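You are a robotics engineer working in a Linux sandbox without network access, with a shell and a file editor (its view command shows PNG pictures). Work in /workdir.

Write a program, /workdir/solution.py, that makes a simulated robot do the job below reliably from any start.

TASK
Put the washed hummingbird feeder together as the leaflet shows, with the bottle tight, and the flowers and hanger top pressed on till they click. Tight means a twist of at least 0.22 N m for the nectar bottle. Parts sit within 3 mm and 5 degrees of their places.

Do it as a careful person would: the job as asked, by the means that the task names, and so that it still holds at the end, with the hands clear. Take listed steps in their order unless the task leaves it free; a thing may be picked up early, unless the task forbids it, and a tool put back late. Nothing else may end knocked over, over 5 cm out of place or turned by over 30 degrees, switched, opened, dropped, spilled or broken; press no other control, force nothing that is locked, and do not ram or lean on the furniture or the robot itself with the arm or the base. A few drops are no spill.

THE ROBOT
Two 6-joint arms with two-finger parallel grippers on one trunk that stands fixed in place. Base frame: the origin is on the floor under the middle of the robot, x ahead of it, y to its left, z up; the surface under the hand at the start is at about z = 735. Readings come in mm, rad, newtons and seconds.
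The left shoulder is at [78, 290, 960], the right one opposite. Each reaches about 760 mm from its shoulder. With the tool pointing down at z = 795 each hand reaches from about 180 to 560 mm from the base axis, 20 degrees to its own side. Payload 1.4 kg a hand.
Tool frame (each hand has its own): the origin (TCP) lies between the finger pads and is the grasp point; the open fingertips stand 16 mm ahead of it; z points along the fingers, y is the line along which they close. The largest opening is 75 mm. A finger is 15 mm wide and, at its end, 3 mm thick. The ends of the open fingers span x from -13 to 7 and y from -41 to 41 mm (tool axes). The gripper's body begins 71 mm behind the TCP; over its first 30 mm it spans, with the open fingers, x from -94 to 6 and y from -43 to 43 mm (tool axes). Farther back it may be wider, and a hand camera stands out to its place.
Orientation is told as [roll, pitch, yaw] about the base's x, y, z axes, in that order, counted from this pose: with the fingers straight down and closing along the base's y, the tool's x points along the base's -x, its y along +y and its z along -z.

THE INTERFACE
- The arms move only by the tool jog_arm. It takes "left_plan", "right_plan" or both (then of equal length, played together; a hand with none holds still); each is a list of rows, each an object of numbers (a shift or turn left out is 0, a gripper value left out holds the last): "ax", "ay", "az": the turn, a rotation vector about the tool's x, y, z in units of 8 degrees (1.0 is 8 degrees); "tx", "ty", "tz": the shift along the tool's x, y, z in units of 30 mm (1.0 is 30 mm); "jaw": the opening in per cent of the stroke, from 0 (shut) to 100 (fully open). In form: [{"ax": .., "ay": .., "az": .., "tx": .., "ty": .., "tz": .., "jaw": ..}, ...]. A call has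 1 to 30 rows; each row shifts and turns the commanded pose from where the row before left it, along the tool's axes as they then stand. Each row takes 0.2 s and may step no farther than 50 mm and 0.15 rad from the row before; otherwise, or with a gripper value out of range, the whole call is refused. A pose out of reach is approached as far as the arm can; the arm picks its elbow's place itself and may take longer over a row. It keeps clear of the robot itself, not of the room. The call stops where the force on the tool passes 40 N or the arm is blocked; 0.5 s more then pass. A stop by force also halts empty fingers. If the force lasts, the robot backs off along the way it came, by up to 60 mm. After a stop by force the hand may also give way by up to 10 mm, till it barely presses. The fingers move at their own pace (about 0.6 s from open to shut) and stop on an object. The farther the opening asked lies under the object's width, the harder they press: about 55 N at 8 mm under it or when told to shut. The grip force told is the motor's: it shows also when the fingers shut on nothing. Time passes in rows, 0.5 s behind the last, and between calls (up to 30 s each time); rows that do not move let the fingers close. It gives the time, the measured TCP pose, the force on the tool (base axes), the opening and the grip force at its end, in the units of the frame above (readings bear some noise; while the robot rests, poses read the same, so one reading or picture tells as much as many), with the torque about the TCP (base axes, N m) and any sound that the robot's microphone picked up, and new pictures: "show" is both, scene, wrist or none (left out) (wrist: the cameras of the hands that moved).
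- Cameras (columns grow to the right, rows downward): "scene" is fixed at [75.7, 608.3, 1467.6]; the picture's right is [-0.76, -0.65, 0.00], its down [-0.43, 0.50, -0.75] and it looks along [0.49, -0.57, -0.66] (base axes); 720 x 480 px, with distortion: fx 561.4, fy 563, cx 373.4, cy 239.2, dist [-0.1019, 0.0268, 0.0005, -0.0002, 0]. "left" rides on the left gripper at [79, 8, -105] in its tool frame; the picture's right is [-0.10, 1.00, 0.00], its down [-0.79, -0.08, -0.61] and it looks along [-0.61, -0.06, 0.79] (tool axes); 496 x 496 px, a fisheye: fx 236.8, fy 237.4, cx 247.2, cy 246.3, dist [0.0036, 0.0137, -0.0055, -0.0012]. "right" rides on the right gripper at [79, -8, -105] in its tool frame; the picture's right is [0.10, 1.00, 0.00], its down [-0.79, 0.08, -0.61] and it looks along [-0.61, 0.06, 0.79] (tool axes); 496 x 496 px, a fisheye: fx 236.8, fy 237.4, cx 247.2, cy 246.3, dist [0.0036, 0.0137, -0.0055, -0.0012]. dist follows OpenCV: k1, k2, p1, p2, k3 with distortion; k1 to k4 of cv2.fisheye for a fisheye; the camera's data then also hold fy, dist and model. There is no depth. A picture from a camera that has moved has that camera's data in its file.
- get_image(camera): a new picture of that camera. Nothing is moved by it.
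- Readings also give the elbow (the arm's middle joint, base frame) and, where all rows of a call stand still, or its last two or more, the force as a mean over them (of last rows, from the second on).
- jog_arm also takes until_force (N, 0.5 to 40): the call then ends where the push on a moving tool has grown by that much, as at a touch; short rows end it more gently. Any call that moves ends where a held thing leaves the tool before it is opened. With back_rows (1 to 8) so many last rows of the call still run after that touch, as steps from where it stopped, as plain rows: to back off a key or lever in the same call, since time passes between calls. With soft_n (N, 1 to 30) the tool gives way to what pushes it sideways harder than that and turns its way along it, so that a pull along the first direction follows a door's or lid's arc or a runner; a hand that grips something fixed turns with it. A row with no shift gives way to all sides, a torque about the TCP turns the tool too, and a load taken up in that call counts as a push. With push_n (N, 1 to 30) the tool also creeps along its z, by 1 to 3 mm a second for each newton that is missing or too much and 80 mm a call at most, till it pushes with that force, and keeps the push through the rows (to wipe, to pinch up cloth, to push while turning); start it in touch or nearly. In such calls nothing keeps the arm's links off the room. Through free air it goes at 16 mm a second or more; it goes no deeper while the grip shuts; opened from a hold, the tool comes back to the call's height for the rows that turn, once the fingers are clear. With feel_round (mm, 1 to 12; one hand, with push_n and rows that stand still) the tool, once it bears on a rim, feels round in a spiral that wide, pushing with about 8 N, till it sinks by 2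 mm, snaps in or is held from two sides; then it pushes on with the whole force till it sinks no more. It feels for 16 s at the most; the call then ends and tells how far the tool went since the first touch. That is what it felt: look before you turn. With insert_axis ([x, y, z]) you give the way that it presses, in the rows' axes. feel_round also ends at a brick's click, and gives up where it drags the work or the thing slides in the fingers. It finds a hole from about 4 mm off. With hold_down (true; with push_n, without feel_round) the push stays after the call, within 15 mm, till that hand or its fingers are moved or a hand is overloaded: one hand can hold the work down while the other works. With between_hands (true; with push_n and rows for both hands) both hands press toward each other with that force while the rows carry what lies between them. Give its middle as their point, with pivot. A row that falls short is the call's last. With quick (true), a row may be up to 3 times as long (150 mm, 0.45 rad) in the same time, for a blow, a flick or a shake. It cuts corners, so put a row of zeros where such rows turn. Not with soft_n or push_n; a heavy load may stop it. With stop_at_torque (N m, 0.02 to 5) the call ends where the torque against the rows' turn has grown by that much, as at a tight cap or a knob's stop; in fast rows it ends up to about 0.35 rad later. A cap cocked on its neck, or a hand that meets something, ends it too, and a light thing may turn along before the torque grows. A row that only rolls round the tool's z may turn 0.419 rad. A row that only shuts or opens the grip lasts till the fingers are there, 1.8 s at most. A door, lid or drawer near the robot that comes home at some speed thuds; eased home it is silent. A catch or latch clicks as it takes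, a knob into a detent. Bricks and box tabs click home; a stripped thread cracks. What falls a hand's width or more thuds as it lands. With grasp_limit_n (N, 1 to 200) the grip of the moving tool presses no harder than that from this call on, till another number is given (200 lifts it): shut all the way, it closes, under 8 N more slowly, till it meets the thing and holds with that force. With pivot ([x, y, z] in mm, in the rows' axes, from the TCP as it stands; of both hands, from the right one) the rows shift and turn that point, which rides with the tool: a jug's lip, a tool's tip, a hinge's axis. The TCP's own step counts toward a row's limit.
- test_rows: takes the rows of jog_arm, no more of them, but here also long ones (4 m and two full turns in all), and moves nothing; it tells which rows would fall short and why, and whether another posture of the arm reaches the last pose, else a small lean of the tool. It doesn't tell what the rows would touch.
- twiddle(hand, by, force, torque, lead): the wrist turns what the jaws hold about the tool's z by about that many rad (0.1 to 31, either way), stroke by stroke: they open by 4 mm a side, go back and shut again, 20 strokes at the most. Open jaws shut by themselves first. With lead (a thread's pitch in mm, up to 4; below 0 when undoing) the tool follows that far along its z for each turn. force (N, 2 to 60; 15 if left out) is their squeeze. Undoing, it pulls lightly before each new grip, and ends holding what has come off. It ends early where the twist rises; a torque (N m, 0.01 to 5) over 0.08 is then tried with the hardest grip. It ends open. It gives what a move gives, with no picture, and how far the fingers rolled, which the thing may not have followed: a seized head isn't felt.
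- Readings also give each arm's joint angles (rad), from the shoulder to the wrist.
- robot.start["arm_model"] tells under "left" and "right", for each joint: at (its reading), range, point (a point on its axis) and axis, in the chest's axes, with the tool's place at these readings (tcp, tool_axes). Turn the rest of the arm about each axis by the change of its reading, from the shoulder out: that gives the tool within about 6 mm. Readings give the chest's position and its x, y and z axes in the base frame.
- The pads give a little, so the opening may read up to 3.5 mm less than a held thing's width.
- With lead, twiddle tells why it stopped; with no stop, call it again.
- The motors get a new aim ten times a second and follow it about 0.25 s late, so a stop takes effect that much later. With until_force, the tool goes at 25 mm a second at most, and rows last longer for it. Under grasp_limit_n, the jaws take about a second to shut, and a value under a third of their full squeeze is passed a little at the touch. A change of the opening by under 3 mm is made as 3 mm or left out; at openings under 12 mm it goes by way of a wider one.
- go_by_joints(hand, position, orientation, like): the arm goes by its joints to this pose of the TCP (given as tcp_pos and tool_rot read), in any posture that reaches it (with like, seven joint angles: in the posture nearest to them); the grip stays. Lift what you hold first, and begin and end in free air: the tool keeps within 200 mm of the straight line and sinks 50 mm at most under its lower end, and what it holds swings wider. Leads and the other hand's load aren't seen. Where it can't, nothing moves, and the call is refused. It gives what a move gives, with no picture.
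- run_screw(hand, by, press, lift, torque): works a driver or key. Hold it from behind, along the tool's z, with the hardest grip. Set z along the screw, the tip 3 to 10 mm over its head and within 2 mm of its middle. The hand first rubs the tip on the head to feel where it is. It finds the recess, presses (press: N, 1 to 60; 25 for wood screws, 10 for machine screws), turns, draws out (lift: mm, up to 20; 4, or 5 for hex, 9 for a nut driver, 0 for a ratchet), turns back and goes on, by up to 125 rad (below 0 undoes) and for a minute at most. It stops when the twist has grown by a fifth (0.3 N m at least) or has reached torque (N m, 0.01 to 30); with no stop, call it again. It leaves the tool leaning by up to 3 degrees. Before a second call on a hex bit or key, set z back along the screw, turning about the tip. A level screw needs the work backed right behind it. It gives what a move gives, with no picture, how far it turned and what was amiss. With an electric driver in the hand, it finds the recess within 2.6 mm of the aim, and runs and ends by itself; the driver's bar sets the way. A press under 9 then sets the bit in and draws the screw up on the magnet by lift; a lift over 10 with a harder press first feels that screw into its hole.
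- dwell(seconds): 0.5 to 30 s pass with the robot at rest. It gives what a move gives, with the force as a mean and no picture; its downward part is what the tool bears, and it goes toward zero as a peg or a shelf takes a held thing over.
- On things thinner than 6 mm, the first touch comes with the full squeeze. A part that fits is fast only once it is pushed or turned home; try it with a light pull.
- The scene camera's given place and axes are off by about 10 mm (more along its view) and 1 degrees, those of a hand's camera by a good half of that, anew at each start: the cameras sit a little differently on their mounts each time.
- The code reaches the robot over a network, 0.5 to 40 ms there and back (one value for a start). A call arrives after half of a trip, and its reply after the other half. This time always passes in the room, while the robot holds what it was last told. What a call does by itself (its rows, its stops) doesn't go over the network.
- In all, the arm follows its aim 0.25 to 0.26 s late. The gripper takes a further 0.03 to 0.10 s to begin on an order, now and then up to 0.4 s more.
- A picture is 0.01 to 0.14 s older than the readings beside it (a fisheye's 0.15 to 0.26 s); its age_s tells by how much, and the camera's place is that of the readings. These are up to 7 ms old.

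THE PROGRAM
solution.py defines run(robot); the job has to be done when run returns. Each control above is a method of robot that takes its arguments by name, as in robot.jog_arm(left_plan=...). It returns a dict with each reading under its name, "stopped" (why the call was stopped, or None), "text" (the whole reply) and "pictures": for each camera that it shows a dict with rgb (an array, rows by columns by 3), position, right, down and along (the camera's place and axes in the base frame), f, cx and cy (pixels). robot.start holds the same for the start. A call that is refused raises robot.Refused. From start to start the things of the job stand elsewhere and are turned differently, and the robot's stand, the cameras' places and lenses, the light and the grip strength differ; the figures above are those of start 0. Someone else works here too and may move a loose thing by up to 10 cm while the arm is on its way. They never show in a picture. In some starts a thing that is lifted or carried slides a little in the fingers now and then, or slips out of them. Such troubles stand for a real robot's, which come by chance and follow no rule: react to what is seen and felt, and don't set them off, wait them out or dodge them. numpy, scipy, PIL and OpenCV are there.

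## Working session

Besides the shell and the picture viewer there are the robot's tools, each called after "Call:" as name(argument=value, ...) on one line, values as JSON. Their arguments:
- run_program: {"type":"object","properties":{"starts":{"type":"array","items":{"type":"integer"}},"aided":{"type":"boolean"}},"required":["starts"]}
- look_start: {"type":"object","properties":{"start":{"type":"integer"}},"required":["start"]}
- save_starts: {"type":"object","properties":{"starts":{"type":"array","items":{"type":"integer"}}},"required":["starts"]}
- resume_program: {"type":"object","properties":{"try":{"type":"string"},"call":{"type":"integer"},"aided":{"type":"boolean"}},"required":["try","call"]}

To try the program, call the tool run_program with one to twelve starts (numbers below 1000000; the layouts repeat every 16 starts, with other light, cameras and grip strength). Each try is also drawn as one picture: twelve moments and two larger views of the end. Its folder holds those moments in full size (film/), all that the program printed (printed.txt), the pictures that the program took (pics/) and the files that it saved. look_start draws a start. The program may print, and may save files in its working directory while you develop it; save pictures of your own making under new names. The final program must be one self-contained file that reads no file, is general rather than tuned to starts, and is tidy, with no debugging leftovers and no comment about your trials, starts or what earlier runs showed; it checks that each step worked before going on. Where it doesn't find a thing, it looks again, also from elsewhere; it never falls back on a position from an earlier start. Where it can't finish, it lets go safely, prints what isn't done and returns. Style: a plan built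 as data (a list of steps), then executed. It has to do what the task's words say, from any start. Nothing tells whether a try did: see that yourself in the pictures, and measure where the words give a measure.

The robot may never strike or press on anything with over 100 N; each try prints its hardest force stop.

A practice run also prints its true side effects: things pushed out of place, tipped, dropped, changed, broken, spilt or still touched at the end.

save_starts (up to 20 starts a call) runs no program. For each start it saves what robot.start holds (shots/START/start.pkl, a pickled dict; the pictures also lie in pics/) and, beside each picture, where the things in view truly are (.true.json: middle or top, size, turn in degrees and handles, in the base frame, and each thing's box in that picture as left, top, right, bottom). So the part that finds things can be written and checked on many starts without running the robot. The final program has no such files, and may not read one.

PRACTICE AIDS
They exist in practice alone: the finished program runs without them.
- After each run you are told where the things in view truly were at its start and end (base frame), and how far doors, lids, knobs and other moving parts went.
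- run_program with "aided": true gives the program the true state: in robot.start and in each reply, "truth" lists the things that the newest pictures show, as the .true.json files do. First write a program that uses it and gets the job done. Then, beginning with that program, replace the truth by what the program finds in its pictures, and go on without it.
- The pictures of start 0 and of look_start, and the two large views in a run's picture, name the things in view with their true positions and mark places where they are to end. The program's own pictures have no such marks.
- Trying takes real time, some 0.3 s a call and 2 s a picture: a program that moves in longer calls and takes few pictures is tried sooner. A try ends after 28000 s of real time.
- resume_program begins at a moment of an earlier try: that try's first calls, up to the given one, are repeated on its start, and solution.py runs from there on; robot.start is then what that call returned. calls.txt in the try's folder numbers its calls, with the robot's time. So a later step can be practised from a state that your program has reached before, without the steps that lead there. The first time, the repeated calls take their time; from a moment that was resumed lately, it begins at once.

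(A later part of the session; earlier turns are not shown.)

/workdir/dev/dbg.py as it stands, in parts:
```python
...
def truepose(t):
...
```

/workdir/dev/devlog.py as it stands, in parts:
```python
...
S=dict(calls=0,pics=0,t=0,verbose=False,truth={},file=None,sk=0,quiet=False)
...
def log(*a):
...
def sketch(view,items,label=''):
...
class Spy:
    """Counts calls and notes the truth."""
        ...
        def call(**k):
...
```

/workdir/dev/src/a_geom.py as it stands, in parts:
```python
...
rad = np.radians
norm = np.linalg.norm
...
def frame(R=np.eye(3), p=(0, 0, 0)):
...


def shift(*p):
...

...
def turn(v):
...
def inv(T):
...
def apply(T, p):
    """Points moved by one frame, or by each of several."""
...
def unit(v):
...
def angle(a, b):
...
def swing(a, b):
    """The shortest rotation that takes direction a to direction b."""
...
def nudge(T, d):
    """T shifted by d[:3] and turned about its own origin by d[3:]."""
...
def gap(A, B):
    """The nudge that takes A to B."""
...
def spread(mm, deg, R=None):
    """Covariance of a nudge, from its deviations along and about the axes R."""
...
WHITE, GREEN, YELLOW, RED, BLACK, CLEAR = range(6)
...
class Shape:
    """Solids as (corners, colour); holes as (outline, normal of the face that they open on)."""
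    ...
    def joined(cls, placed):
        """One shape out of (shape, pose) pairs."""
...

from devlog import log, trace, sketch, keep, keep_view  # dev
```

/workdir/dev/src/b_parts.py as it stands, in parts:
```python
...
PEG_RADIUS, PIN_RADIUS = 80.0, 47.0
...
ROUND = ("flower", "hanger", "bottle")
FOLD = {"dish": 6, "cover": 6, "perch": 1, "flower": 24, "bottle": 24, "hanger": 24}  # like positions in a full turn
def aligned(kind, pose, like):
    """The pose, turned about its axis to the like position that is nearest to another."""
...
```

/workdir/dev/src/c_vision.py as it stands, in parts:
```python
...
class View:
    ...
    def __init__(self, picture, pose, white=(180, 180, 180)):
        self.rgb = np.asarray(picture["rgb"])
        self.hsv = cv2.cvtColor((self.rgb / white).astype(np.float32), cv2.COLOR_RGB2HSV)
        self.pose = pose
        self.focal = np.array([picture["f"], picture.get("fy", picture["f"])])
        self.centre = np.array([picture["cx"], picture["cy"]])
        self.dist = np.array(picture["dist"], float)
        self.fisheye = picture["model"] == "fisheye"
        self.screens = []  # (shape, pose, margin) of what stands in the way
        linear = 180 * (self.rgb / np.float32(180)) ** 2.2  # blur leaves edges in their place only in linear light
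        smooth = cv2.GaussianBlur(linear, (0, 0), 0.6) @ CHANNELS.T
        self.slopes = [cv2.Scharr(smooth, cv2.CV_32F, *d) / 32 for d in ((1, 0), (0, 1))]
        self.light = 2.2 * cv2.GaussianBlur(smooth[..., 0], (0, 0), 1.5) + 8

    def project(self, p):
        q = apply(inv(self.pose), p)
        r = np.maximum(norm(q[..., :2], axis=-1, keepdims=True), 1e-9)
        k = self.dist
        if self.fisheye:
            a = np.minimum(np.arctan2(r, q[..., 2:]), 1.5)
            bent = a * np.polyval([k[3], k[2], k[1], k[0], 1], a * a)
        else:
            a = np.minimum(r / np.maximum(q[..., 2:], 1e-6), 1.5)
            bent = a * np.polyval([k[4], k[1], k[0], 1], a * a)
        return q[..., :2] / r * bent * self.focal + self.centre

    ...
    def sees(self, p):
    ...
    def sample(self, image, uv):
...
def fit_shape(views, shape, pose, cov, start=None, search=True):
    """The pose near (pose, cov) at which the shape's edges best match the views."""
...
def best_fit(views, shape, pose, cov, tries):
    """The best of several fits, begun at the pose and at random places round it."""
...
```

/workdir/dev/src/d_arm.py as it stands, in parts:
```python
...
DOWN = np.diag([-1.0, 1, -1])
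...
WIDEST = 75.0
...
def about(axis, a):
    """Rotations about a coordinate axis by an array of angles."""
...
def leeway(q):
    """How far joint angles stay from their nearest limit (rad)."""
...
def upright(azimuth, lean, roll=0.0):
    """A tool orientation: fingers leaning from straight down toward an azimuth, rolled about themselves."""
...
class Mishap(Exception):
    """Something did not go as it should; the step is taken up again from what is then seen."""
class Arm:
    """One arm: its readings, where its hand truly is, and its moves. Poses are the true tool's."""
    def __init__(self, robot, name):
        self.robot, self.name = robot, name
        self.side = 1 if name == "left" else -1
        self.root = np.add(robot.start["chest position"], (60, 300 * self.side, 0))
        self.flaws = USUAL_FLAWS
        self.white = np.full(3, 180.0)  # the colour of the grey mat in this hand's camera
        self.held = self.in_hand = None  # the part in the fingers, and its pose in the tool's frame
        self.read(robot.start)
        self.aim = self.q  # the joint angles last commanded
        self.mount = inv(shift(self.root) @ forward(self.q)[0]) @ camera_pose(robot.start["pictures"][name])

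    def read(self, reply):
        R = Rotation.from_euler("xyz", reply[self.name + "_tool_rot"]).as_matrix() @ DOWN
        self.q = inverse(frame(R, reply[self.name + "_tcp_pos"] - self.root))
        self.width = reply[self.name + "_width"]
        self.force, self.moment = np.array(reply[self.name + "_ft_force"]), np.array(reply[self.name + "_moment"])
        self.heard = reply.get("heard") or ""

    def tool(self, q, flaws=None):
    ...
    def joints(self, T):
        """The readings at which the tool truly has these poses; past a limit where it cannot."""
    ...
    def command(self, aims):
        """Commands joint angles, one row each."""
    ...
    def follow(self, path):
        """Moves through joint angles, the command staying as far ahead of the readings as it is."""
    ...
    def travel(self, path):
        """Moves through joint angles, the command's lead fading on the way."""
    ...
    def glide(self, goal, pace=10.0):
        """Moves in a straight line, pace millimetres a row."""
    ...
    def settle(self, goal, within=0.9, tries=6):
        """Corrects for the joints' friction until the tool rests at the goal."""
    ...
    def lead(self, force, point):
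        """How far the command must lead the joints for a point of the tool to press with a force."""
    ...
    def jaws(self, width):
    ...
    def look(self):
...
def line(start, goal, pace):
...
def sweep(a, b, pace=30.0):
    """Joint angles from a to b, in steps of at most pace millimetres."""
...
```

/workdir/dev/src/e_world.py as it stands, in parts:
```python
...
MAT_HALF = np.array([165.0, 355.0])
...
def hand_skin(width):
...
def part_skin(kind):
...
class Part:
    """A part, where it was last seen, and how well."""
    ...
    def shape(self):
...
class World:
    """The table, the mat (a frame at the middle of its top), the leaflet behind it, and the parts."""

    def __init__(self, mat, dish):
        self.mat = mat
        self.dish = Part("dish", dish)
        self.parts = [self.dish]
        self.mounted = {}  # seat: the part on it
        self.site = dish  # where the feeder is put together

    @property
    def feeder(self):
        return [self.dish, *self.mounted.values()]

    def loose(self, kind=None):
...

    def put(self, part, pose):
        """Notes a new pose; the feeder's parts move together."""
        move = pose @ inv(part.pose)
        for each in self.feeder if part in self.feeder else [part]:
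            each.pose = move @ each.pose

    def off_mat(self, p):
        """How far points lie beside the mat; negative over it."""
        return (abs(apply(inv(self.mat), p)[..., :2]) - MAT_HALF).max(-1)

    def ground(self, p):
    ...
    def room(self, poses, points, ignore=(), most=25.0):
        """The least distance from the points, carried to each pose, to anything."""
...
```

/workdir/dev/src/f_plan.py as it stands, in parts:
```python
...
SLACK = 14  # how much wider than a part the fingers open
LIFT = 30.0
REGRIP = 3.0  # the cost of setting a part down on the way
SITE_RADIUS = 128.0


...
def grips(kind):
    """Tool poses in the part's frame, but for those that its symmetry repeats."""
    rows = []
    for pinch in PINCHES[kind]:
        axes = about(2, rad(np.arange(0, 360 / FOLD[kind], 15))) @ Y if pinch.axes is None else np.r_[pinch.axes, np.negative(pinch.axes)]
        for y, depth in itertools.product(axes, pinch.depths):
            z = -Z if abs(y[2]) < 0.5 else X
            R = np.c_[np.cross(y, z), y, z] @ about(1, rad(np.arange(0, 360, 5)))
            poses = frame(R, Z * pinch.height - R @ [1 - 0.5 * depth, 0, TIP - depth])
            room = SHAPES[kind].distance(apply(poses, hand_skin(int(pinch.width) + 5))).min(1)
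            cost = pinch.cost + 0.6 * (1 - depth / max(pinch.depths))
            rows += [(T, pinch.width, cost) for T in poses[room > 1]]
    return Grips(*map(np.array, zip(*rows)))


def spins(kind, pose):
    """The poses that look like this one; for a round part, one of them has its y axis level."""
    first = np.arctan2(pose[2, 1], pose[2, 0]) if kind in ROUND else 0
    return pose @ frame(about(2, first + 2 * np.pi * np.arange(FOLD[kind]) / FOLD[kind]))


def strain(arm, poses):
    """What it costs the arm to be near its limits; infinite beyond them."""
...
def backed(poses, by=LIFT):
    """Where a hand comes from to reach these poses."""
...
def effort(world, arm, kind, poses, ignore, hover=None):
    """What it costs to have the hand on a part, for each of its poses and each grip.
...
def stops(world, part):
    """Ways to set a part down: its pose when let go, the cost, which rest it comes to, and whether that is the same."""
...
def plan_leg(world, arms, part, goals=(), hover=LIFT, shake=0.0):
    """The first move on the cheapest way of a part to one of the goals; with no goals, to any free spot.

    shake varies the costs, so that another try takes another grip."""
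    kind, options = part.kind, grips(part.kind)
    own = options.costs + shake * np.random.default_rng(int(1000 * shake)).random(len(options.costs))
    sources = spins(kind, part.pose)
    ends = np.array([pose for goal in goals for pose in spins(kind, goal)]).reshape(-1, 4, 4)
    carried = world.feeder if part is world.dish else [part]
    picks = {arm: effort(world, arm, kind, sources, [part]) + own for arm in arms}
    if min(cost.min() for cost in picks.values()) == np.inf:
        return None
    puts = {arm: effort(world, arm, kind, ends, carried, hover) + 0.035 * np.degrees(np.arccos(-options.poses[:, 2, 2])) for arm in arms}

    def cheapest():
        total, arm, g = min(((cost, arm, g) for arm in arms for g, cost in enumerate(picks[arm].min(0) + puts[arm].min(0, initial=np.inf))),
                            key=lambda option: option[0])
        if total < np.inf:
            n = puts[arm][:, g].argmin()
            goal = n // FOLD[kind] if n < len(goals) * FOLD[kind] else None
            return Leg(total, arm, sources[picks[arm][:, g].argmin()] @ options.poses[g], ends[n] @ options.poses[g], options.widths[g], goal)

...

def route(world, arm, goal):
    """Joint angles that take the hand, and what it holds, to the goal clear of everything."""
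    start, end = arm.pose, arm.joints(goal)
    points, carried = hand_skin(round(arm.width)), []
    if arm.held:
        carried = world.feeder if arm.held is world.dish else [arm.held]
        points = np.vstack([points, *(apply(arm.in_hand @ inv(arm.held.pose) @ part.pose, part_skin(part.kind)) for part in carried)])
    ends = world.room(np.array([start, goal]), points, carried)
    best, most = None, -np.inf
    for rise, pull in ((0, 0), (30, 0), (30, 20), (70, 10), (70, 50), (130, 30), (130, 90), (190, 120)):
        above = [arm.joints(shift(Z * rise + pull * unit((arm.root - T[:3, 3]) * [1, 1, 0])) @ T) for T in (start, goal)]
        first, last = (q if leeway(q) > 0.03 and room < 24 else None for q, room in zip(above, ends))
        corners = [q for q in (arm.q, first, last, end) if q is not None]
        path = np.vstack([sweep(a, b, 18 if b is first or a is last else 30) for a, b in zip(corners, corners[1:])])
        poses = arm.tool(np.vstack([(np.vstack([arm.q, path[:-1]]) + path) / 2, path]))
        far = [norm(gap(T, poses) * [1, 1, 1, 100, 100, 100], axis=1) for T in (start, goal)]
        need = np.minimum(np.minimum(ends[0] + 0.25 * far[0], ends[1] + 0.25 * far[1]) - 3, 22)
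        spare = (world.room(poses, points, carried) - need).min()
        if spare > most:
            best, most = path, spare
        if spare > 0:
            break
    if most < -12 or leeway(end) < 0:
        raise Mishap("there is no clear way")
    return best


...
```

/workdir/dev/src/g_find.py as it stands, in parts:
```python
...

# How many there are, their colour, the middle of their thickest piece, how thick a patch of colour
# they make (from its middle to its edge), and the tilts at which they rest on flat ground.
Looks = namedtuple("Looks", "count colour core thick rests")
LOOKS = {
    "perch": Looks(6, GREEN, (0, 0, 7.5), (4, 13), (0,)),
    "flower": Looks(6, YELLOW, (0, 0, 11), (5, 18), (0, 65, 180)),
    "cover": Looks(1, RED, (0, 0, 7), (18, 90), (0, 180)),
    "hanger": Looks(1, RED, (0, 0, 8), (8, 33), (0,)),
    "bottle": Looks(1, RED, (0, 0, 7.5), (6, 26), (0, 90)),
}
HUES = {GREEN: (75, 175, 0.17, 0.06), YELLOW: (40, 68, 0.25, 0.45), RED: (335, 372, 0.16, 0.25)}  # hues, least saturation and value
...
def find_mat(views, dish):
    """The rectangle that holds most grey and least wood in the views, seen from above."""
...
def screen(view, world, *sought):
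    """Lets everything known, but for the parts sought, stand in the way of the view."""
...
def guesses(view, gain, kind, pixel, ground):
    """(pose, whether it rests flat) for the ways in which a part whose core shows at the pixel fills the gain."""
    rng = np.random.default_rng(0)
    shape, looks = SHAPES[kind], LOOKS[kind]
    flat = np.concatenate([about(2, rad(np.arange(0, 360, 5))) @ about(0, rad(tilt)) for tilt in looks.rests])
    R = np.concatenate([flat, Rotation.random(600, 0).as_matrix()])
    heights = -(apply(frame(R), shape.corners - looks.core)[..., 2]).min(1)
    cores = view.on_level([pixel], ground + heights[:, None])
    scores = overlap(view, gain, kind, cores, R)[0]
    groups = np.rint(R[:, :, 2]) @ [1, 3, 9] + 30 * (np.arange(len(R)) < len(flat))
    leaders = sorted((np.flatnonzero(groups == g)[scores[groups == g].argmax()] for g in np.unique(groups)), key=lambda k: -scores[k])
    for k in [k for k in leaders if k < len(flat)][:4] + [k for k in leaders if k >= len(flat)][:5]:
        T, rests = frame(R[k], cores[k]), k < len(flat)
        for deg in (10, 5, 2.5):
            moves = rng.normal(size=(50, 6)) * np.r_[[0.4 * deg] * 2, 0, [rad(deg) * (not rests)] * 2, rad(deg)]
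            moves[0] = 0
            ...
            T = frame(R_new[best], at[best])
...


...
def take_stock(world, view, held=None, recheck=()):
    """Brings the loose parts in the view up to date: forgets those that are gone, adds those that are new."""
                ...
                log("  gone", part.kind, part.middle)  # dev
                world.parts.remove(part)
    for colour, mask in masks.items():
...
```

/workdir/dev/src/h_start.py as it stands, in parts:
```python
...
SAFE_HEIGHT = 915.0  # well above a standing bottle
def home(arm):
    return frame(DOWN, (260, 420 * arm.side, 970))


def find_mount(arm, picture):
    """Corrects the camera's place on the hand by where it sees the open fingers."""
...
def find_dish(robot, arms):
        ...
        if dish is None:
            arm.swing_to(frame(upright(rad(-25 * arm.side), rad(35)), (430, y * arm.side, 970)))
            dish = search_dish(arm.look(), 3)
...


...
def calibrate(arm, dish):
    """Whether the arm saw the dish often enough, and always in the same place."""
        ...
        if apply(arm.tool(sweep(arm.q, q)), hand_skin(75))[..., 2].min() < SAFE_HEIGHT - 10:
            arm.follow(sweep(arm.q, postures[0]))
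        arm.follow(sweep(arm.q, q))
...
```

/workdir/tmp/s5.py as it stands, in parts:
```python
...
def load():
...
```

```bash
cd /workdir && python - <<'E'
import re
def sub(path,a,b,n=1):
    s=open(path).read(); assert s.count(a)>=1,(path,a); open(path,'w').write(s.replace(a,b) if n==0 else s.replace(a,b,n))
g='dev/src/g_find.py'
sub(g,'''# How many there are, their colour, the middle of their thickest piece, how thick a patch of colour
# they make (from its middle to its edge), and the tilts at which they rest on flat ground.
Looks = namedtuple("Looks", "count colour core thick rests")
LOOKS = {
    "perch": Looks(6, GREEN, (0, 0, 7.5), (4, 13), (0,)),
    "flower": Looks(6, YELLOW, (0, 0, 11), (5, 18), (0, 65, 180)),
    "cover": Looks(1, RED, (0, 0, 7), (18, 90), (0, 180)),
    "hanger": Looks(1, RED, (0, 0, 8), (8, 33), (0,)),
    "bottle": Looks(1, RED, (0, 0, 7.5), (6, 26), (0, 90)),
}''','''# How many there are, their colour, the middle of their thickest piece, how thick a patch of colour they
# make (from its middle to its edge), the tilts at which they rest on flat ground, and the most they lean.
Looks = namedtuple("Looks", "count colour core thick rests leans")
LOOKS = {
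    "perch": Looks(6, GREEN, (0, 0, 7.5), (4, 13), (0,), 180),
    "flower": Looks(6, YELLOW, (0, 0, 11), (5, 18), (0, 65, 180), 180),
    "cover": Looks(1, RED, (0, 0, 7), (18, 90), (0,), 35),
    "hanger": Looks(1, RED, (0, 0, 8), (8, 33), (0,), 125),
    "bottle": Looks(1, RED, (0, 0, 7.5), (6, 26), (0, 90), 110),
}''')
sub(g,'''    R = np.concatenate([flat, Rotation.random(600, 0).as_matrix()])
''','''    R = np.concatenate([flat, Rotation.random(600, 0).as_matrix()])
    R = R[R[:, 2, 2] > np.cos(rad(looks.leans))]  if looks.leans < 180 else R
'''.replace('))]  if','))] if'))
f='dev/src/f_plan.py'
sub(f,'''SITE_RADIUS = 128.0
''','''SITE_RADIUS = 122.0
TURNS = {**FOLD, "dish": 1}  # like positions that are as good as each other
''')
sub(f,'np.arange(0, 360 / FOLD[kind], 15)','np.arange(0, 360 / TURNS[kind], 15)')
sub(f,'2 * np.pi * np.arange(FOLD[kind]) / FOLD[kind]','2 * np.pi * np.arange(TURNS[kind]) / TURNS[kind]')
sub(f,'goal = n // FOLD[kind] if n < len(goals) * FOLD[kind] else None','goal = n // TURNS[kind] if n < len(goals) * TURNS[kind] else None')
sub(f,'picks = {arm: effort(world, arm, kind, sources, [part]) + own for arm in arms}','picks = {arm: effort(world, arm, kind, sources, [part]) + own for arm in arms}')
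d='dev/src/d_arm.py'
sub(d,'''        self.heard = reply.get("heard") or ""
''','''        self.clicks += "snap" in str(reply.get("heard"))
''')
sub(d,'''        self.read(robot.start)
''','''        self.clicks = 0  # how many it has heard
        self.read(robot.start)
''')
h='dev/src/h_start.py'
sub(h,'''    return frame(DOWN, (260, 420 * arm.side, 970))
''','''    return frame(DOWN, (240, 450 * arm.side, 975))


def swing_to(arm, pose):
    arm.travel(sweep(arm.q, arm.joints(pose)))
''')
s=open(h).read(); s=s.replace('arm.swing_to(','swing_to(arm, ').replace('arm.follow(','arm.travel('); open(h,'w').write(s)
E
cat >> dev/src/e_world.py <<'E'
E
python - <<'E'
p='/workdir/dev/src/b_parts.py'
s=open(p).read()
s+='''

# Where each part goes: the part that carries it, how many seats there are, where the first lies,
# how high above its seat the part stands if it misses its peg, and whether it clicks home.
Joint = namedtuple("Joint", "base count at ledge clicks")
JOINTS = {
    "perch": Joint("dish", 6, (PEG_RADIUS, 0, 3.1), 16.1, False),
    "cover": Joint("dish", 1, (0, 0, 19), 27.5, False),
    "flower": Joint("cover", 6, (PIN_RADIUS, 0, 10.1), 7.9, True),
    "bottle": Joint("dish", 1, (0, 0, 41), 11.5, False),
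    "hanger": Joint("bottle", 1, (0, 0, 122), 11.8, True),
}
'''
open(p,'w').write(s)
p='/workdir/dev/src/e_world.py'
s=open(p).read()
s=s.replace('''        self.mounted = {}  # seat: the part on it
''','''        self.mounted = {}  # (kind, number) of a seat: the part on it
        self.tight = False
''')
s=s.replace('''    def put(self, part, pose):''','''    def base(self, kind):
        """The part that carries those of this kind."""
        return self.mounted.get((JOINTS[kind].base, 0), self.dish)

    def seat(self, kind, number):
        return self.base(kind).pose @ turn(Z * number * np.pi / 3) @ shift(JOINTS[kind].at)

    def free_seats(self, kind):
        return [number for number in range(JOINTS[kind].count) if (kind, number) not in self.mounted]

    def put(self, part, pose):''')
open(p,'w').write(s)
E
cat > tmp/truthworld.py <<'E'
import sys; sys.path[:0]=['/workdir/dev/src','/workdir/dev']
from h_start import *
import pickle,dbg,time,devlog,json,glob
def truth(s):
    T={}
    for f in glob.glob(f'/workdir/shots/{s}/pics/*.true.json'):
        d=json.load(open(f))
        for t in (d if isinstance(d,list) else d.get('things',d)): T[tuple(t['centre'])]=t
    return list(T.values())
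def make(s):
    class R: start=pickle.load(open(f'/workdir/shots/{s}/start.pkl','rb'))
    arms=[Arm(R,h) for h in ('left','right')]
    T=truth(s); mat=[t for t in T if 'board' in t['name']][0]
    w=World(shift(*mat['centre'][:2],747),dbg.truepose([t for t in T if t['name']=='nectar dish'][0]))
    for t in T:
        if t['name'] in dbg.KIND and t['name']!='nectar dish':
            p=Part(dbg.KIND[t['name']],dbg.truepose(t)); w.parts.append(p)
    return w,arms
if __name__=='__main__':
    for s in range(16):
        w,arms=make(s); print(s,len(w.parts),w.mat[:3,3])
    print(truth(3)[:3])
E
python tmp/truthworld.py
```

```text
Traceback (most recent call last):
  File "/workdir/tmp/truthworld.py", line 21, in <module>
    w,arms=make(s); print(s,len(w.parts),w.mat[:3,3])
           ~~~~^^^
  File "/workdir/tmp/truthworld.py", line 13, in make
    T=truth(s); mat=[t for t in T if 'board' in t['name']][0]
                    ~~~~~~~~~~~~~~~~~~~~~~~~~~~~~~~~~~~~~~^^^
IndexError: list index out of range
```

```bash
cd /workdir && python - <<'E'
import sys; sys.path.insert(0,'tmp')
from truthworld import *
from collections import Counter
for s in range(16):
    T=truth(s); print(s,dict(Counter(t['name'].split()[-1] for t in T)),[t['centre'] for t in T if t['name'] not in dbg.KIND])
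print(truth(3)[0])
E
```

```text
0 {'dish': 1, 'cover': 1, 'perch': 6, 'flower': 6, 'bottle': 1, 'top': 1} []
1 {'dish': 1, 'cover': 1, 'perch': 6, 'flower': 6, 'bottle': 1, 'top': 1} []
2 {'dish': 1, 'cover': 1, 'perch': 6, 'flower': 6, 'bottle': 1, 'top': 1} []
3 {'dish': 1, 'cover': 1, 'perch': 6, 'flower': 6, 'bottle': 1, 'top': 1} []
4 {'dish': 1, 'cover': 1, 'perch': 6, 'flower': 6, 'bottle': 1, 'top': 1} []
5 {'dish': 1, 'cover': 1, 'perch': 6, 'flower': 6, 'bottle': 1, 'top': 1} []
6 {'dish': 1, 'cover': 1, 'perch': 6, 'flower': 6, 'bottle': 1, 'top': 1} []
7 {'dish': 1, 'cover': 1, 'perch': 6, 'flower': 6, 'bottle': 1, 'top': 1} []
8 {'dish': 1, 'cover': 1, 'perch': 6, 'flower': 6, 'bottle': 1, 'top': 1} []
9 {'dish': 1, 'cover': 1, 'perch': 6, 'flower': 6, 'bottle': 1, 'top': 1} []
10 {'dish': 1, 'cover': 1, 'perch': 6, 'flower': 6, 'bottle': 1, 'top': 1} []
11 {'dish': 1, 'cover': 1, 'perch': 6, 'flower': 6, 'bottle': 1, 'top': 1} []
12 {'dish': 1, 'cover': 1, 'perch': 6, 'flower': 6, 'bottle': 1, 'top': 1} []
13 {'dish': 1, 'cover': 1, 'perch': 6, 'flower': 6, 'bottle': 1, 'top': 1} []
14 {'dish': 1, 'cover': 1, 'perch': 6, 'flower': 6, 'bottle': 1, 'top': 1} []
15 {'dish': 1, 'cover': 1, 'perch': 6, 'flower': 6, 'bottle': 1, 'top': 1} []
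{'name': 'nectar dish', 'centre': [600.0, -60.0, 773.0], 'size': [180.0, 164.0, 53.0], 'yaw': -90.0, 'tilt': 0, 'foot_top_z': [747.0, 800.0], 'box': [44, 275, 100, 328]}
```

```bash
cd /workdir && cat > dev/src/i_look.py <<'E'
from h_start import *  # dev
# ---------------------------------------------------------------------------
# Looking: over the table, at one part, at what a hand holds, at the feeder
# ---------------------------------------------------------------------------

# Hand places for a look over the table: x, y to the arm's side, azimuth to that side, lean.
LOOKOUTS = [(330, 400, 10, 15), (520, 400, 10, 35), (510, 110, -20, 35), (330, 110, -25, 15)]


def go(world, arm, goal):
    """Takes the hand to the goal, with the other one out of the way."""
    for other in world.arms:
        if other is not arm and norm(gap(other.pose, home(other))[:3]) > 40:
            other.travel(route(world, other, home(other)))
    arm.travel(route(world, arm, goal))


def lookouts(arm, middle, rng=None):
    for place in LOOKOUTS:
        x, y, azimuth, lean = place + (rng.uniform(-1, 1, 4) * (40, 90, 30, 8) if rng else np.zeros(4))
        pose = frame(upright(rad(azimuth * arm.side), rad(lean)), (x, middle + y * arm.side, SAFE_HEIGHT + 20))
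        while leeway(arm.joints(pose)) < 0.08 and pose[0, 3] > 250:
            pose = shift(10 * unit((arm.root - pose[:3, 3]) * [1, 1, 0])) @ pose
        yield pose


def survey(arms, dish):
    """The world as both hands' cameras show it from above."""
    views = []
    grey = apply(dish, np.mgrid[-120:121:8, -120:121:8, :1].reshape(3, -1).T)
    for arm in arms:
        own = []
        for pose in lookouts(arm, dish[1, 3]):
            swing_to(arm, pose)
            own.append(arm.look())
        swing_to(arm, home(arm))
        colours = [view.sample(view.rgb, view.project(grey[view.sees(grey)])[None])[0] for view in own if view.sees(grey).any()]
        arm.white = np.median(np.vstack(colours), axis=0)
        for view in own:
            view.balance(arm.white)
        views += own
    world = World(arms, find_mat(views, dish), dish)
    for view in views:
        take_stock(world, view, recheck=world.loose())
    return world


def missing(world):
    return [kind for kind, looks in LOOKS.items() if sum(part.kind == kind for part in world.parts) < looks.count]


def seek(world, kinds):
    """Looks from new places, beginning near where a part was last missed, until no part of these kinds is missing."""
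    places = [(arm, pose) for arm in world.arms for pose in lookouts(arm, world.mat[1, 3], world.rng)]
    near = world.missed
    while places and set(kinds) & set(missing(world)):
        arm, pose = places.pop(int(np.argmin([norm((pose[:3, 3] - near)[:2]) for _, pose in places])))
        if world.room(pose[None], hand_skin(75))[0] > 20:
            arm.jaws(WIDEST)
            go(world, arm, pose)
            take_stock(world, arm.look())


def look_at(world, arm, part):
    """Sees a loose part afresh, and what lies round it; tells whether it is still there."""
    part.merit = -np.inf
    take_stock(world, arm.look(), recheck=[part])
    if part.merit == -np.inf:
        world.forget(part)
    return part in world.parts


def sight_line(view, part):
    """Axes whose z runs from the camera to the part."""
    return swing(Z, unit(part.middle - view.pose[:3, 3]))


def follow_part(world, view, part, axes):
    """Brings a part's pose up to date. One view hardly tells its distance, so that is kept unless it has plainly slid."""
    screen(view, world, part)
    spin = spread(0, (0, 0, 12 * (part.kind in ROUND)), part.pose)
    near = best_fit([view], part.shape, part.pose, spread((1.5, 1.5, 0.15), 2, sight_line(view, part)) + spin, 3)
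    far = best_fit([view], part.shape, part.pose, spread((4, 1, 4), (2, 10, 2), axes) + 4 * spin, 5)
    fit = far if far.score > near.score + 0.1 else near
    log("    follow", part.kind, near.score, far.score, near.count, gap(part.pose, fit.pose))  # dev
    if fit.score < 0.25:
        raise Mishap(f"the {part.kind} is not where it should be")
    part.pose = fit.pose


def see_held(world, arm, view):
    arm.held.pose = arm.pose @ arm.in_hand
    follow_part(world, view, arm.held, arm.pose)
    arm.in_hand = inv(arm.pose) @ arm.held.pose


def see_feeder(world, view, base, spun=False):
    """Brings the feeder's pose up to date, and that of one of its parts with the most care."""
    screen(view, world, *world.feeder)
    whole = Shape.joined([(part.shape, inv(base.pose) @ part.pose) for part in world.feeder])
    fit = best_fit([view], whole, base.pose, spread(3, (0.7, 0.7, 15 if spun else 2)), 6 if spun else 2)
    if fit.score < 0.4:
        starts = [shift(x, y, 0) @ base.pose @ turn(Z * rad(yaw))
                  for x, y in itertools.product((-70, -35, 0, 35, 70), repeat=2) for yaw in (0, 25, -25)]
        fit = max([fit] + [fit_shape([view], whole, T, spread((15, 15, 3), (1, 1, 10))) for T in starts], key=lambda f: f.score)
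    log("    feeder", fit.score, fit.count, gap(base.pose, fit.pose))  # dev
    if fit.score < 0.3:
        raise Mishap("the feeder is not where it should be")
    world.put(base, fit.pose)
    if len(world.feeder) > 1:
        screen(view, world, base)
        fine = fit_shape([view], base.shape, base.pose, spread(0.5, (0.2, 0.2, 0.5)), search=False)
        log("    fine", fine.score, fine.count, gap(base.pose, fine.pose))  # dev
        if fine.score > 0.4:
            world.put(base, fine.pose)
E
cat > dev/src/j_hands.py <<'E'
from i_look import *  # dev
# ---------------------------------------------------------------------------
# Taking, setting down and fitting
# ---------------------------------------------------------------------------


def opening(width):
    return min(width + SLACK, WIDEST)


def usable(world, arm, pose, width, ignore):
    """Whether the arm reaches the pose and the hand has room there."""
    return leeway(arm.joints(pose)) > 0 and world.room(pose[None], hand_skin(round(width)), ignore)[0] > -0.5


def take(world, leg, part):
    """Picks the part up as planned, led by what the hand's camera shows on the way."""
    arm, planned = leg.arm, part.pose
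    grip = inv(planned) @ leg.pick

    def pick():
        return aligned(part.kind, part.pose, planned) @ grip

    arm.jaws(opening(leg.width))
    go(world, arm, backed(leg.pick))
    if part is world.dish:
        see_feeder(world, arm.look(), part)
    elif not look_at(world, arm, part):
        raise Mishap(f"the {part.kind} is gone from its place")
    log("  found", gap(leg.pick, pick()))  # dev
    if norm(gap(leg.pick, pick()) * [1, 1, 1, 50, 50, 50]) > 15 or not usable(world, arm, pick(), opening(leg.width), [part]):
        raise Mishap(f"the {part.kind} lies otherwise than it seemed to")
    arm.glide(backed(pick(), 14), 7)
    arm.settle(backed(pick(), 14), 1.5, 3)
    arm.glide(pick(), 4)
    for _ in range(3):
        arm.settle(pick(), 1.0, 4)
        view = arm.look()
        if part is world.dish:
            see_feeder(world, view, part)
        else:
            follow_part(world, view, part, arm.pose)
        sketch(view, [(part.shape, part.pose)], "take")  # dev
        log("  at", gap(arm.pose, pick()))  # dev
        if norm(gap(arm.pose, pick())[:3]) < 2:
            break
    arm.in_hand = inv(arm.pose) @ part.pose
    arm.jaws(0)
    log("  width", arm.width, leg.width)  # dev
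    if not -5 < arm.width - leg.width < 3:
        raise Mishap(f"the fingers missed the {part.kind}")
    arm.held = part
    lift(arm, 25)
    if part is not world.dish:
        view = arm.look()
        see_held(world, arm, view)
        sketch(view, [(part.shape, part.pose)], "held")  # dev


def lift(arm, height):
    """Raises the hand straight up, as far as it reaches."""
    path = arm.joints(line(arm.pose, shift(Z * height) @ arm.pose, 6))
    arm.follow(path[np.cumprod(leeway(path) > -0.03) > 0])


def let_go(world, arm):
    """Opens the fingers and backs off."""
    arm.held = None
    arm.jaws(opening(arm.width))
    path = arm.joints(line(arm.pose, backed(arm.pose, 35), 7))
    arm.follow(path[np.cumprod(leeway(path) > -0.03) > 0])


def set_down(world, arm, pose):
    """Sets the held part down at the pose."""
    part = arm.held
    carried = world.feeder if part is world.dish else [part]
    go(world, arm, shift(Z * 20) @ pose @ inv(arm.in_hand))
    view = arm.look()
    if part is world.dish:
        world.put(part, arm.pose @ arm.in_hand)
        see_feeder(world, view, part)
        arm.in_hand = inv(arm.pose) @ part.pose
    else:
        see_held(world, arm, view)
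    take_stock(world, view, held=part)
    pose = aligned(part.kind, pose, part.pose)
    if world.room(pose[None], part_skin(part.kind), carried)[0] < -1.5 or not usable(world, arm, pose @ inv(arm.in_hand), arm.width, carried):
        raise Mishap(f"there is no room to set the {part.kind} down")
    arm.settle(shift(Z * 12) @ pose @ inv(arm.in_hand), 1.5, 3)
    arm.glide(shift(Z * -3) @ pose @ inv(arm.in_hand), 3)
    world.put(part, pose)
    let_go(world, arm)
    if part is world.dish:
        see_feeder(world, arm.look(), part)
    else:
        look_at(world, arm, part)


def stand_off(world, arm, seat, view=None):
    """Looks at the held part and its seat together; gives the seat, turned as the part is."""
    part, view = arm.held, view or arm.look()
    part.pose = arm.pose @ arm.in_hand
    see_feeder(world, view, world.base(part.kind))
    see_held(world, arm, view)
    sketch(view, [(part.shape, part.pose), (world.base(part.kind).shape, world.base(part.kind).pose, (0, 255, 255))], "fit")  # dev
    return aligned(part.kind, world.seat(*seat), part.pose), view


def hop(arm, move, height):
    """Shifts the command by a move while lifted, so that the joints come to rest as they did before."""
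    start = arm.tool(arm.aim)
    goal = move @ start
    top = max(start[2, 3], goal[2, 3]) + height
    over = [shift(Z * (top - T[2, 3])) @ T for T in (start, goal)]
    arm.command(arm.joints(np.vstack([line(start, over[0], 8), line(*over, 8), line(over[1], goal, 2.5)])))


def enter(world, arm, seat):
    """Gets the held part's socket over its peg: lines it up just above, then tries until it sinks past the peg's top."""
    part, ledge = arm.held, JOINTS[seat[0]].ledge
    hover, depth = ledge + 4 + 6 * (part.kind == "cover"), ledge - 7
    trying = misses = 0
    for round_ in range(16):
        goal, view = stand_off(world, arm, seat)
        height = gap(goal, part.pose)[2]
        log("  enter", round_, trying, gap(goal, part.pose), arm.force)  # dev
        if trying and height < ledge - 3.5 and norm(gap(goal, part.pose)[:2]) < 4:
            return goal
        along = sight_line(view, part)[:, 2]
        if trying and abs(height - ledge) < 3.5:
            part.pose = shift(along * (ledge - height) / along[2]) @ part.pose
            arm.in_hand = inv(arm.pose) @ part.pose
            misses += 1
        aside = unit(along * [1, 1, 0]) * (0, 0, 0, 0.8, -0.8, 1.6, -1.6)[misses % 7]
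        miss = gap(part.pose, shift(aside + Z * hover) @ goal)
        miss[3:] *= norm(miss[3:]) > rad(0.7 if part.kind == "cover" else 2.5) or round_ == 0
        if trying:
            miss[2] = 0
        elif round_ > 3 or (round_ > 1 and norm(miss * [1, 1, 0.4, 25, 25, 25]) < 1):
            trying, miss[2] = 1, miss[2] + depth - hover
        if not usable(world, arm, goal @ inv(arm.in_hand), arm.width, [part]):
            raise Mishap(f"the {part.kind} cannot be fitted with this grip")
        hop(arm, nudge(part.pose, miss) @ inv(part.pose), 20 if trying else 14)
    raise Mishap(f"the {part.kind} does not go on")


def press(arm, point, force, until_click=False):
    """Presses the point of the tool down, then eases off again."""
    rest, clicks = arm.aim, arm.clicks
    try:
        for _ in range(int(np.ceil(force / 3.5))):
            arm.command([arm.aim + arm.lead(-3.5 * Z, point) * k / 2 for k in (1, 2)])
            log("    press", arm.force, arm.pose[:3, 3])  # dev
            if until_click and arm.clicks > clicks:
                break
    except Mishap:
        if arm.clicks == clicks:
            raise
    arm.command(sweep(arm.aim, rest))
    return arm.clicks > clicks


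def lower(world, arm, seat, goal):
    """Slides the held part down its peg; tells how high above its seat it then is."""
    for _ in range(4):
        part = arm.held
        miss = gap(part.pose, goal)
        miss[2] -= 3
        miss[3:] *= norm(miss[3:]) > rad(0.7 if part.kind == "cover" else 2)
        arm.glide(nudge(part.pose, miss) @ inv(arm.in_hand), 3)
        goal, _ = stand_off(world, arm, seat)
        log("  lower", gap(goal, part.pose), arm.force)  # dev
        if gap(goal, part.pose)[2] < 2.5 + JOINTS[part.kind].clicks:
            break
    return gap(goal, part.pose)[2]


def fit_on(world, arm, seat, pose):
    """Puts the held part on its seat; pose is where it was planned to sit."""
    part, joint = arm.held, JOINTS[seat[0]]
    go(world, arm, shift(Z * (joint.ledge + 18)) @ pose @ inv(arm.in_hand))
    goal = enter(world, arm, seat)
    if part.kind == "bottle":
        catch_thread(world, arm, seat, goal)
    else:
        lower(world, arm, seat, goal)
        if not press(arm, part.middle, 30 if joint.clicks else 3, joint.clicks) and joint.clicks:
            raise Mishap(f"the {part.kind} did not click")
        part.pose = aligned(part.kind, world.seat(*seat), part.pose)
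    world.mounted[seat] = part
    let_go(world, arm)
    check_seat(world, arm, seat)


def check_seat(world, arm, seat):
    part, view = world.mounted[seat], arm.look()
    see_feeder(world, view, world.base(part.kind))
    follow_part(world, view, part, arm.pose)
    sketch(view, [(p.shape, p.pose) for p in world.feeder], "check")  # dev
    miss = gap(aligned(part.kind, world.seat(*seat), part.pose), part.pose)
    log("  seated", seat, miss)  # dev
    if part.kind in ("perch", "cover") and (norm(miss[:3]) > 2.2 or norm(miss[3:]) > rad(4)):
        del world.mounted[seat]
        raise Mishap(f"the {part.kind} does not sit right")


def catch_thread(world, arm, seat, goal):
    """Presses the bottle's nut onto the post."""
    part = arm.held
    press(arm, part.pose[:3, 3], 3)
    goal, _ = stand_off(world, arm, seat)
    log("  caught", gap(goal, part.pose))  # dev
    part.pose = shift(Z * gap(goal, part.pose)[2]) @ goal
E
cat > dev/src/k_job.py <<'E'
from j_hands import *  # dev
# ---------------------------------------------------------------------------
# The job
# ---------------------------------------------------------------------------


def move(world, part, goals=(), seats=(), hover=LIFT):
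    """Takes a part one leg on its way; tells whether there was a way."""
    leg = plan_leg(world, world.arms, part, goals, hover, world.shake)
    if leg:
        log("leg", part.kind, part.middle, part.tilt, leg.arm.name, leg.cost, leg.goal, leg.put[:3, 3], angle(leg.pick[:3, 2], -Z), angle(leg.put[:3, 2], -Z))  # dev
        pose = leg.put @ inv(leg.pick) @ part.pose
        take(world, leg, part)
        if seats and leg.goal is not None:
            fit_on(world, leg.arm, seats[leg.goal], pose)
        else:
            set_down(world, leg.arm, pose)
    return bool(leg)


def in_the_way(world, place):
    """The loose parts that the feeder needs the room of, if it stands at the place."""
    return [part for part in world.loose() if norm((apply(part.pose, part.shape.corners) - place)[:, :2], axis=1).min() < SITE_RADIUS]


def choose_site(world):
    """A place between the arms, at the mat's near edge, with few parts in the way."""
    sites = [world.mat @ shift(72 - MAT_HALF[0], y, 0) for y in np.arange(-200, 201, 5)]
    middle = np.mean([arm.root + arm.flaws[12:] for arm in world.arms], axis=0)
    return min(sites, key=lambda T: len(in_the_way(world, T[:3, 3])) + ((T[1, 3] - middle[1]) / 45) ** 2)


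def handy_pegs(world, dish):
    """The free pegs that do not lie behind the dish, if it had this pose."""
    pegs = world.free_seats("perch")
    return [k for k in pegs if (dish @ turn(Z * k * np.pi / 3))[0, 0] < 0.4]


def dish_is_ready(world):
    there = norm(gap(world.dish.pose, world.site)[:3]) < 30
    return not world.free_seats("perch") or (there and handy_pegs(world, world.dish.pose))


def set_dish(world):
    """Stands the dish at the site, with free pegs toward the robot."""
    for part in in_the_way(world, world.site[:3, 3]):
        if move(world, part):
            return
    goals = [world.site @ turn(Z * rad(30 + 60 * k)) for k in range(6)]
    most = max(len(handy_pegs(world, goal)) for goal in goals)
    if not move(world, world.dish, [goal for goal in goals if len(handy_pegs(world, goal)) == most]):
        raise Mishap("the dish cannot be taken")


def install(world, kind):
    """Brings one part of the kind onto the feeder, or nearer to that."""
    if not world.loose(kind):
        seek(world, [kind])
    for part in in_the_way(world, world.dish.pose[:3, 3]):
        if part.kind != kind and move(world, part):
            return
    numbers = handy_pegs(world, world.dish.pose) if kind == "perch" else world.free_seats(kind)
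    seats = [(kind, number) for number in numbers]
    for part in sorted(world.loose(kind), key=lambda part: norm(part.middle - world.dish.middle)):
        if move(world, part, [world.seat(*seat) for seat in seats], seats, JOINTS[kind].ledge + 24):
            return
    raise Mishap(f"no {kind} can be taken")


def tighten(world):
    world.tight = True


def recover(world):
    """After a mishap: both hands empty and clear of the parts."""
    for arm in world.arms:
        if arm.held and arm.width > 5:
            lift(arm, 40)
            set_down(world, arm, resting_place(world, arm))
        elif norm(gap(arm.pose, home(arm))[:3]) > 40:
            if arm.held:
                world.forget(arm.held)
            let_go(world, arm)


Step = namedtuple("Step", "name done act tries")


def fitting(name, kind, tries):
    return Step(name, lambda world: not world.free_seats(kind), lambda world: install(world, kind), tries)


PLAN = [
    Step("set the dish ready", dish_is_ready, set_dish, 20),
    fitting("put the six perches on their pegs", "perch", 40),
    fitting("put the cover on the dish", "cover", 12),
    fitting("click the six flowers onto the cover", "flower", 50),
    fitting("set the bottle on the post", "bottle", 15),
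    Step("screw the bottle tight", lambda world: world.tight, tighten, 30),
    fitting("click the hanger top onto the bottle", "hanger", 15),
]


def prepare(robot):
    """Calibrates the arms and takes stock of the table."""
    arms = [Arm(robot, name) for name in ("left", "right")]
    for arm in arms:
        find_mount(arm, robot.start["pictures"][arm.name])
        swing_to(arm, home(arm))
    for _ in range(3):
        dish = find_dish(robot, arms)
        if dish is not None and all(calibrate(arm, dish) for arm in arms):
            world = survey(arms, dish)
            seek(world, LOOKS)
            world.site = choose_site(world)
            return world
    raise Mishap("the dish was not found")


def execute(world):
    """Always works on the first step that is not done, until none is left or one has used up its tries."""
    left = {step.name: step.tries for step in PLAN}
    while step := next((step for step in PLAN if not step.done(world)), None):
        if not left[step.name]:
            break
        left[step.name] -= 1
        checkpoint(world, step.name)  # dev
        try:
            recover(world)
            step.act(world)
            world.shake = 0.0
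        except Mishap as mishap:
            print(f"{step.name}: {mishap}")
            log("MISHAP", mishap)  # dev
            world.shake += 0.4


def run(robot):
    world = prepare(robot)
    execute(world)
    for arm in world.arms:
        go(world, arm, home(arm))
    for step in PLAN:
        if not step.done(world):
            print("Not done:", step.name)
E
python - <<'E'
def sub(path,a,b,n=1):
    s=open(path).read(); assert s.count(a)>=1,(path,a); open(path,'w').write(s.replace(a,b) if n==0 else s.replace(a,b,n))
e='/workdir/dev/src/e_world.py'
sub(e,'''    """The table, the mat (a frame at the middle of its top), the leaflet behind it, and the parts."""

    def __init__(self, mat, dish):
        self.mat = mat
''','''    """The arms, the table, the mat (a frame at the middle of its top), the leaflet behind it, and the parts."""

    def __init__(self, arms, mat, dish):
        self.arms, self.mat = arms, mat
''')
sub(e,'''        self.site = dish  # where the feeder is put together
''','''        self.site = dish  # where the feeder is put together
        self.missed = dish[:3, 3]  # where a part was last missed
        self.shake = 0.0  # grows with each mishap, so that the next try goes another way
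        self.rng = np.random.default_rng(0)
''')
sub(e,'''    def off_mat(self, p):''','''    def forget(self, part):
        if part in self.loose():
            self.parts.remove(part)
            self.missed = part.middle

    def off_mat(self, p):''')
g='/workdir/dev/src/g_find.py'
sub(g,'world.parts.remove(part)','world.forget(part)')
c='/workdir/dev/src/c_vision.py'
sub(c,'''        self.hsv = cv2.cvtColor((self.rgb / white).astype(np.float32), cv2.COLOR_RGB2HSV)
''','''        self.balance(white)
''')
sub(c,'''    def project(self, p):''','''    def balance(self, white):
        self.hsv = cv2.cvtColor((self.rgb / white).astype(np.float32), cv2.COLOR_RGB2HSV)

    def project(self, p):''')
sub('/workdir/dev/src/a_geom.py','from devlog import log, trace, sketch, keep, keep_view  # dev','from devlog import log, trace, sketch, keep, keep_view, checkpoint  # dev')
f='/workdir/dev/src/f_plan.py'
sub(f,'''def route(world, arm, goal):''','''def resting_place(world, arm):
    """The best pose in which to set the held part down, with the grip as it is."""
    part = arm.held
    if part is world.dish:
        poses = world.site @ frame(about(2, rad(np.arange(0, 360, 15))))
        costs = np.zeros(len(poses))
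    else:
        poses, costs = stops(world, part)[:2]
        poses, costs = np.concatenate([spins(part.kind, pose) for pose in poses]), np.repeat(costs, TURNS[part.kind])
    tools = poses @ inv(arm.in_hand)
    costs = costs + strain(arm, tools) + strain(arm, shift(Z * 20) @ tools)
    for k in np.argsort(costs)[:3000]:
        if costs[k] < np.inf and world.room(tools[k:k + 1], hand_skin(round(arm.width + SLACK)), world.feeder + [part])[0] > 1:
            return poses[k]
    raise Mishap(f"there is no place for the {part.kind}")


def route(world, arm, goal):''')
E
cat >> dev/devlog.py <<'E'
def checkpoint(world,name):
    """Saves the world so that a run can be resumed at this call."""
    log('==== STEP',name,'t',S['t'],'cpu',round(time.process_time()),'wall',round(time.time()-S.setdefault('t0',time.time())))
    if S['file'] is None: return
    robots=[a.robot for a in world.arms]
    for a in world.arms: a.robot=None
    pickle.dump(world,open(f"w{S['calls']:04d}.pkl",'wb'))
    for a,r in zip(world.arms,robots): a.robot=r
    if S.get('stop') and S['stop'](world,name): raise SystemExit
def restore(robot,run,call):
    world=pickle.load(open(f'/workdir/runs/{run}/w{call:04d}.pkl','rb')); spy=Spy(robot,call)
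    for a in world.arms: a.robot=spy; a.read(robot.start)
    return world
E
sed -i 's/if S.get(.stop.) and S\[.stop.\](world,name): raise SystemExit/if S.get("stop") and S["stop"](world,name): raise Stop/' dev/devlog.py && echo "class Stop(Exception): pass" >> dev/devlog.py
cat > solution.py <<'E'
import sys; sys.path[:0]=['/workdir/dev/src','/workdir/dev']
import k_job, devlog
def run(robot):
    devlog.S['stop']=lambda w,name: len(w.mounted)>=2 or devlog.S['calls']>400
    try: k_job.run(devlog.Spy(robot))
    except devlog.Stop: pass
E
cd dev/src && python -c "
import sys; sys.path.insert(0,'..')
import k_job"
```

```text
(no output)
```

Call:
run_program(starts=[0,3], aided=true)

```text
start 0: the program ran to its end; ended at 471 s after 242 calls; force stops 0; side effects: none; picture: runs/033_start0/film.png
truly, at the start (base frame, mm): nectar dish middle [613.0, -9.0, 773.0], turned 98.0 degrees; feeder cover middle [640.0, 235.0, 758.0], turned -90.0 degrees; perch middle [518.0, 305.0, 754.0], turned 180.0 degrees; perch middle [366.0, 256.0, 742.0], turned -111.0 degrees; perch middle [577.0, 127.0, 754.0], turned -78.0 degrees; perch middle [431.0, 265.0, 754.0], turned -18.0 degrees; perch middle [498.0, 375.0, 747.0], turned -30.0 degrees; perch middle [353.0, -66.0, 742.0], turned 100.0 degrees; feeding flower middle [515.0, -201.0, 755.0], turned -163.0 degrees; feeding flower middle [477.0, -289.0, 755.0], turned 21.0 degrees; feeding flower middle [498.0, -393.0, 743.0], turned 173.0 degrees; feeding flower middle [601.0, -395.0, 743.0], turned 34.0 degrees; feeding flower middle [391.0, -262.0, 743.0], turned -143.0 degrees; feeding flower middle [517.0, -337.0, 755.0], turned -179.0 degrees; nectar bottle middle [655.0, -200.0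, 814.0], turned -90.0 degrees; hanger top middle [602.0, -273.0, 769.0], turned -9.0 degrees
truly, at the end (base frame, mm): nectar dish middle [478.0, -13.0, 773.0], turned 90.0 degrees; feeder cover middle [640.0, 235.0, 758.0], turned -90.0 degrees; perch middle [518.0, 305.0, 754.0], turned -180.0 degrees; perch middle [366.0, 256.0, 742.0], turned -111.0 degrees; perch middle [399.0, -60.0, 758.0], turned -149.0 degrees; perch middle [431.0, 265.0, 754.0], turned -18.0 degrees; perch middle [498.0, 375.0, 747.0], turned -30.0 degrees; perch middle [398.0, 32.0, 758.0], turned 150.0 degrees; feeding flower middle [515.0, -201.0, 755.0], turned -163.0 degrees; feeding flower middle [477.0, -289.0, 755.0], turned 21.0 degrees; feeding flower middle [498.0, -393.0, 743.0], turned 173.0 degrees; feeding flower middle [601.0, -395.0, 743.0], turned 34.0 degrees; feeding flower middle [391.0, -262.0, 743.0], turned -143.0 degrees; feeding flower middle [517.0, -337.0, 755.0], turned -179.0 degrees; nectar bottle middle [655.0, -200.0, 814.0], turned -90.0 degrees; hanger top middle [602.0, -273.0, 769.0], turned -9.0 degrees
put the six perches on their pegs: the perch cannot be fitted with this grip

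start 3: the program ran to its end; ended at 426 s after 205 calls; force stops 0; side effects: none; picture: runs/033_start3/film.png
truly, at the start (base frame, mm): nectar dish middle [600.0, -60.0, 773.0], turned -90.0 degrees; feeder cover middle [640.0, 185.0, 758.0], turned -90.0 degrees; perch middle [514.0, 255.0, 754.0], turned -141.0 degrees; perch middle [573.0, 328.0, 742.0], turned 71.0 degrees; perch middle [529.0, 63.0, 754.0], turned 179.0 degrees; perch middle [432.0, 242.0, 754.0], turned -107.0 degrees; perch middle [451.0, 139.0, 754.0], turned -107.0 degrees; perch middle [444.0, 69.0, 754.0], turned -120.0 degrees; feeding flower middle [505.0, -210.0, 755.0], turned -53.0 degrees; feeding flower middle [500.0, -326.0, 755.0], turned 136.0 degrees; feeding flower middle [388.0, -330.0, 743.0], turned -174.0 degrees; feeding flower middle [551.0, -327.0, 755.0], turned -9.0 degrees; feeding flower middle [505.0, -471.0, 743.0], turned 78.0 degrees; feeding flower middle [575.0, -417.0, 755.0], turned -85.0 degrees; nectar bottle middle [585.0, -198.0, 774.0], turned -97.0 degrees; hanger top middle [672.0, -443.0, 763.0], turned 167.0 degrees
truly, at the end (base frame, mm): nectar dish middle [479.0, -13.0, 773.0], turned -90.0 degrees; feeder cover middle [640.0, 185.0, 758.0], turned -90.0 degrees; perch middle [514.0, 255.0, 754.0], turned -141.0 degrees; perch middle [479.0, 361.0, 742.0], turned -163.0 degrees; perch middle [400.0, 34.0, 758.0], turned 150.0 degrees; perch middle [399.0, -58.0, 758.0], turned -151.0 degrees; perch middle [330.0, 238.0, 742.0], turned 167.0 degrees; feeding flower middle [505.0, -210.0, 755.0], turned -53.0 degrees; feeding flower middle [500.0, -326.0, 755.0], turned 136.0 degrees; feeding flower middle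 [388.0, -330.0, 743.0], turned -174.0 degrees; feeding flower middle [551.0, -327.0, 755.0], turned -9.0 degrees; feeding flower middle [505.0, -471.0, 743.0], turned 78.0 degrees; feeding flower middle [575.0, -417.0, 755.0], turned -85.0 degrees; nectar bottle middle [569.0, -203.0, 775.0], turned -173.0 degrees; hanger top middle [672.0, -443.0, 763.0], turned 167.0 degrees; grey drying board middle [570.0, -60.0, 741.0], turned -90.0 degrees
```

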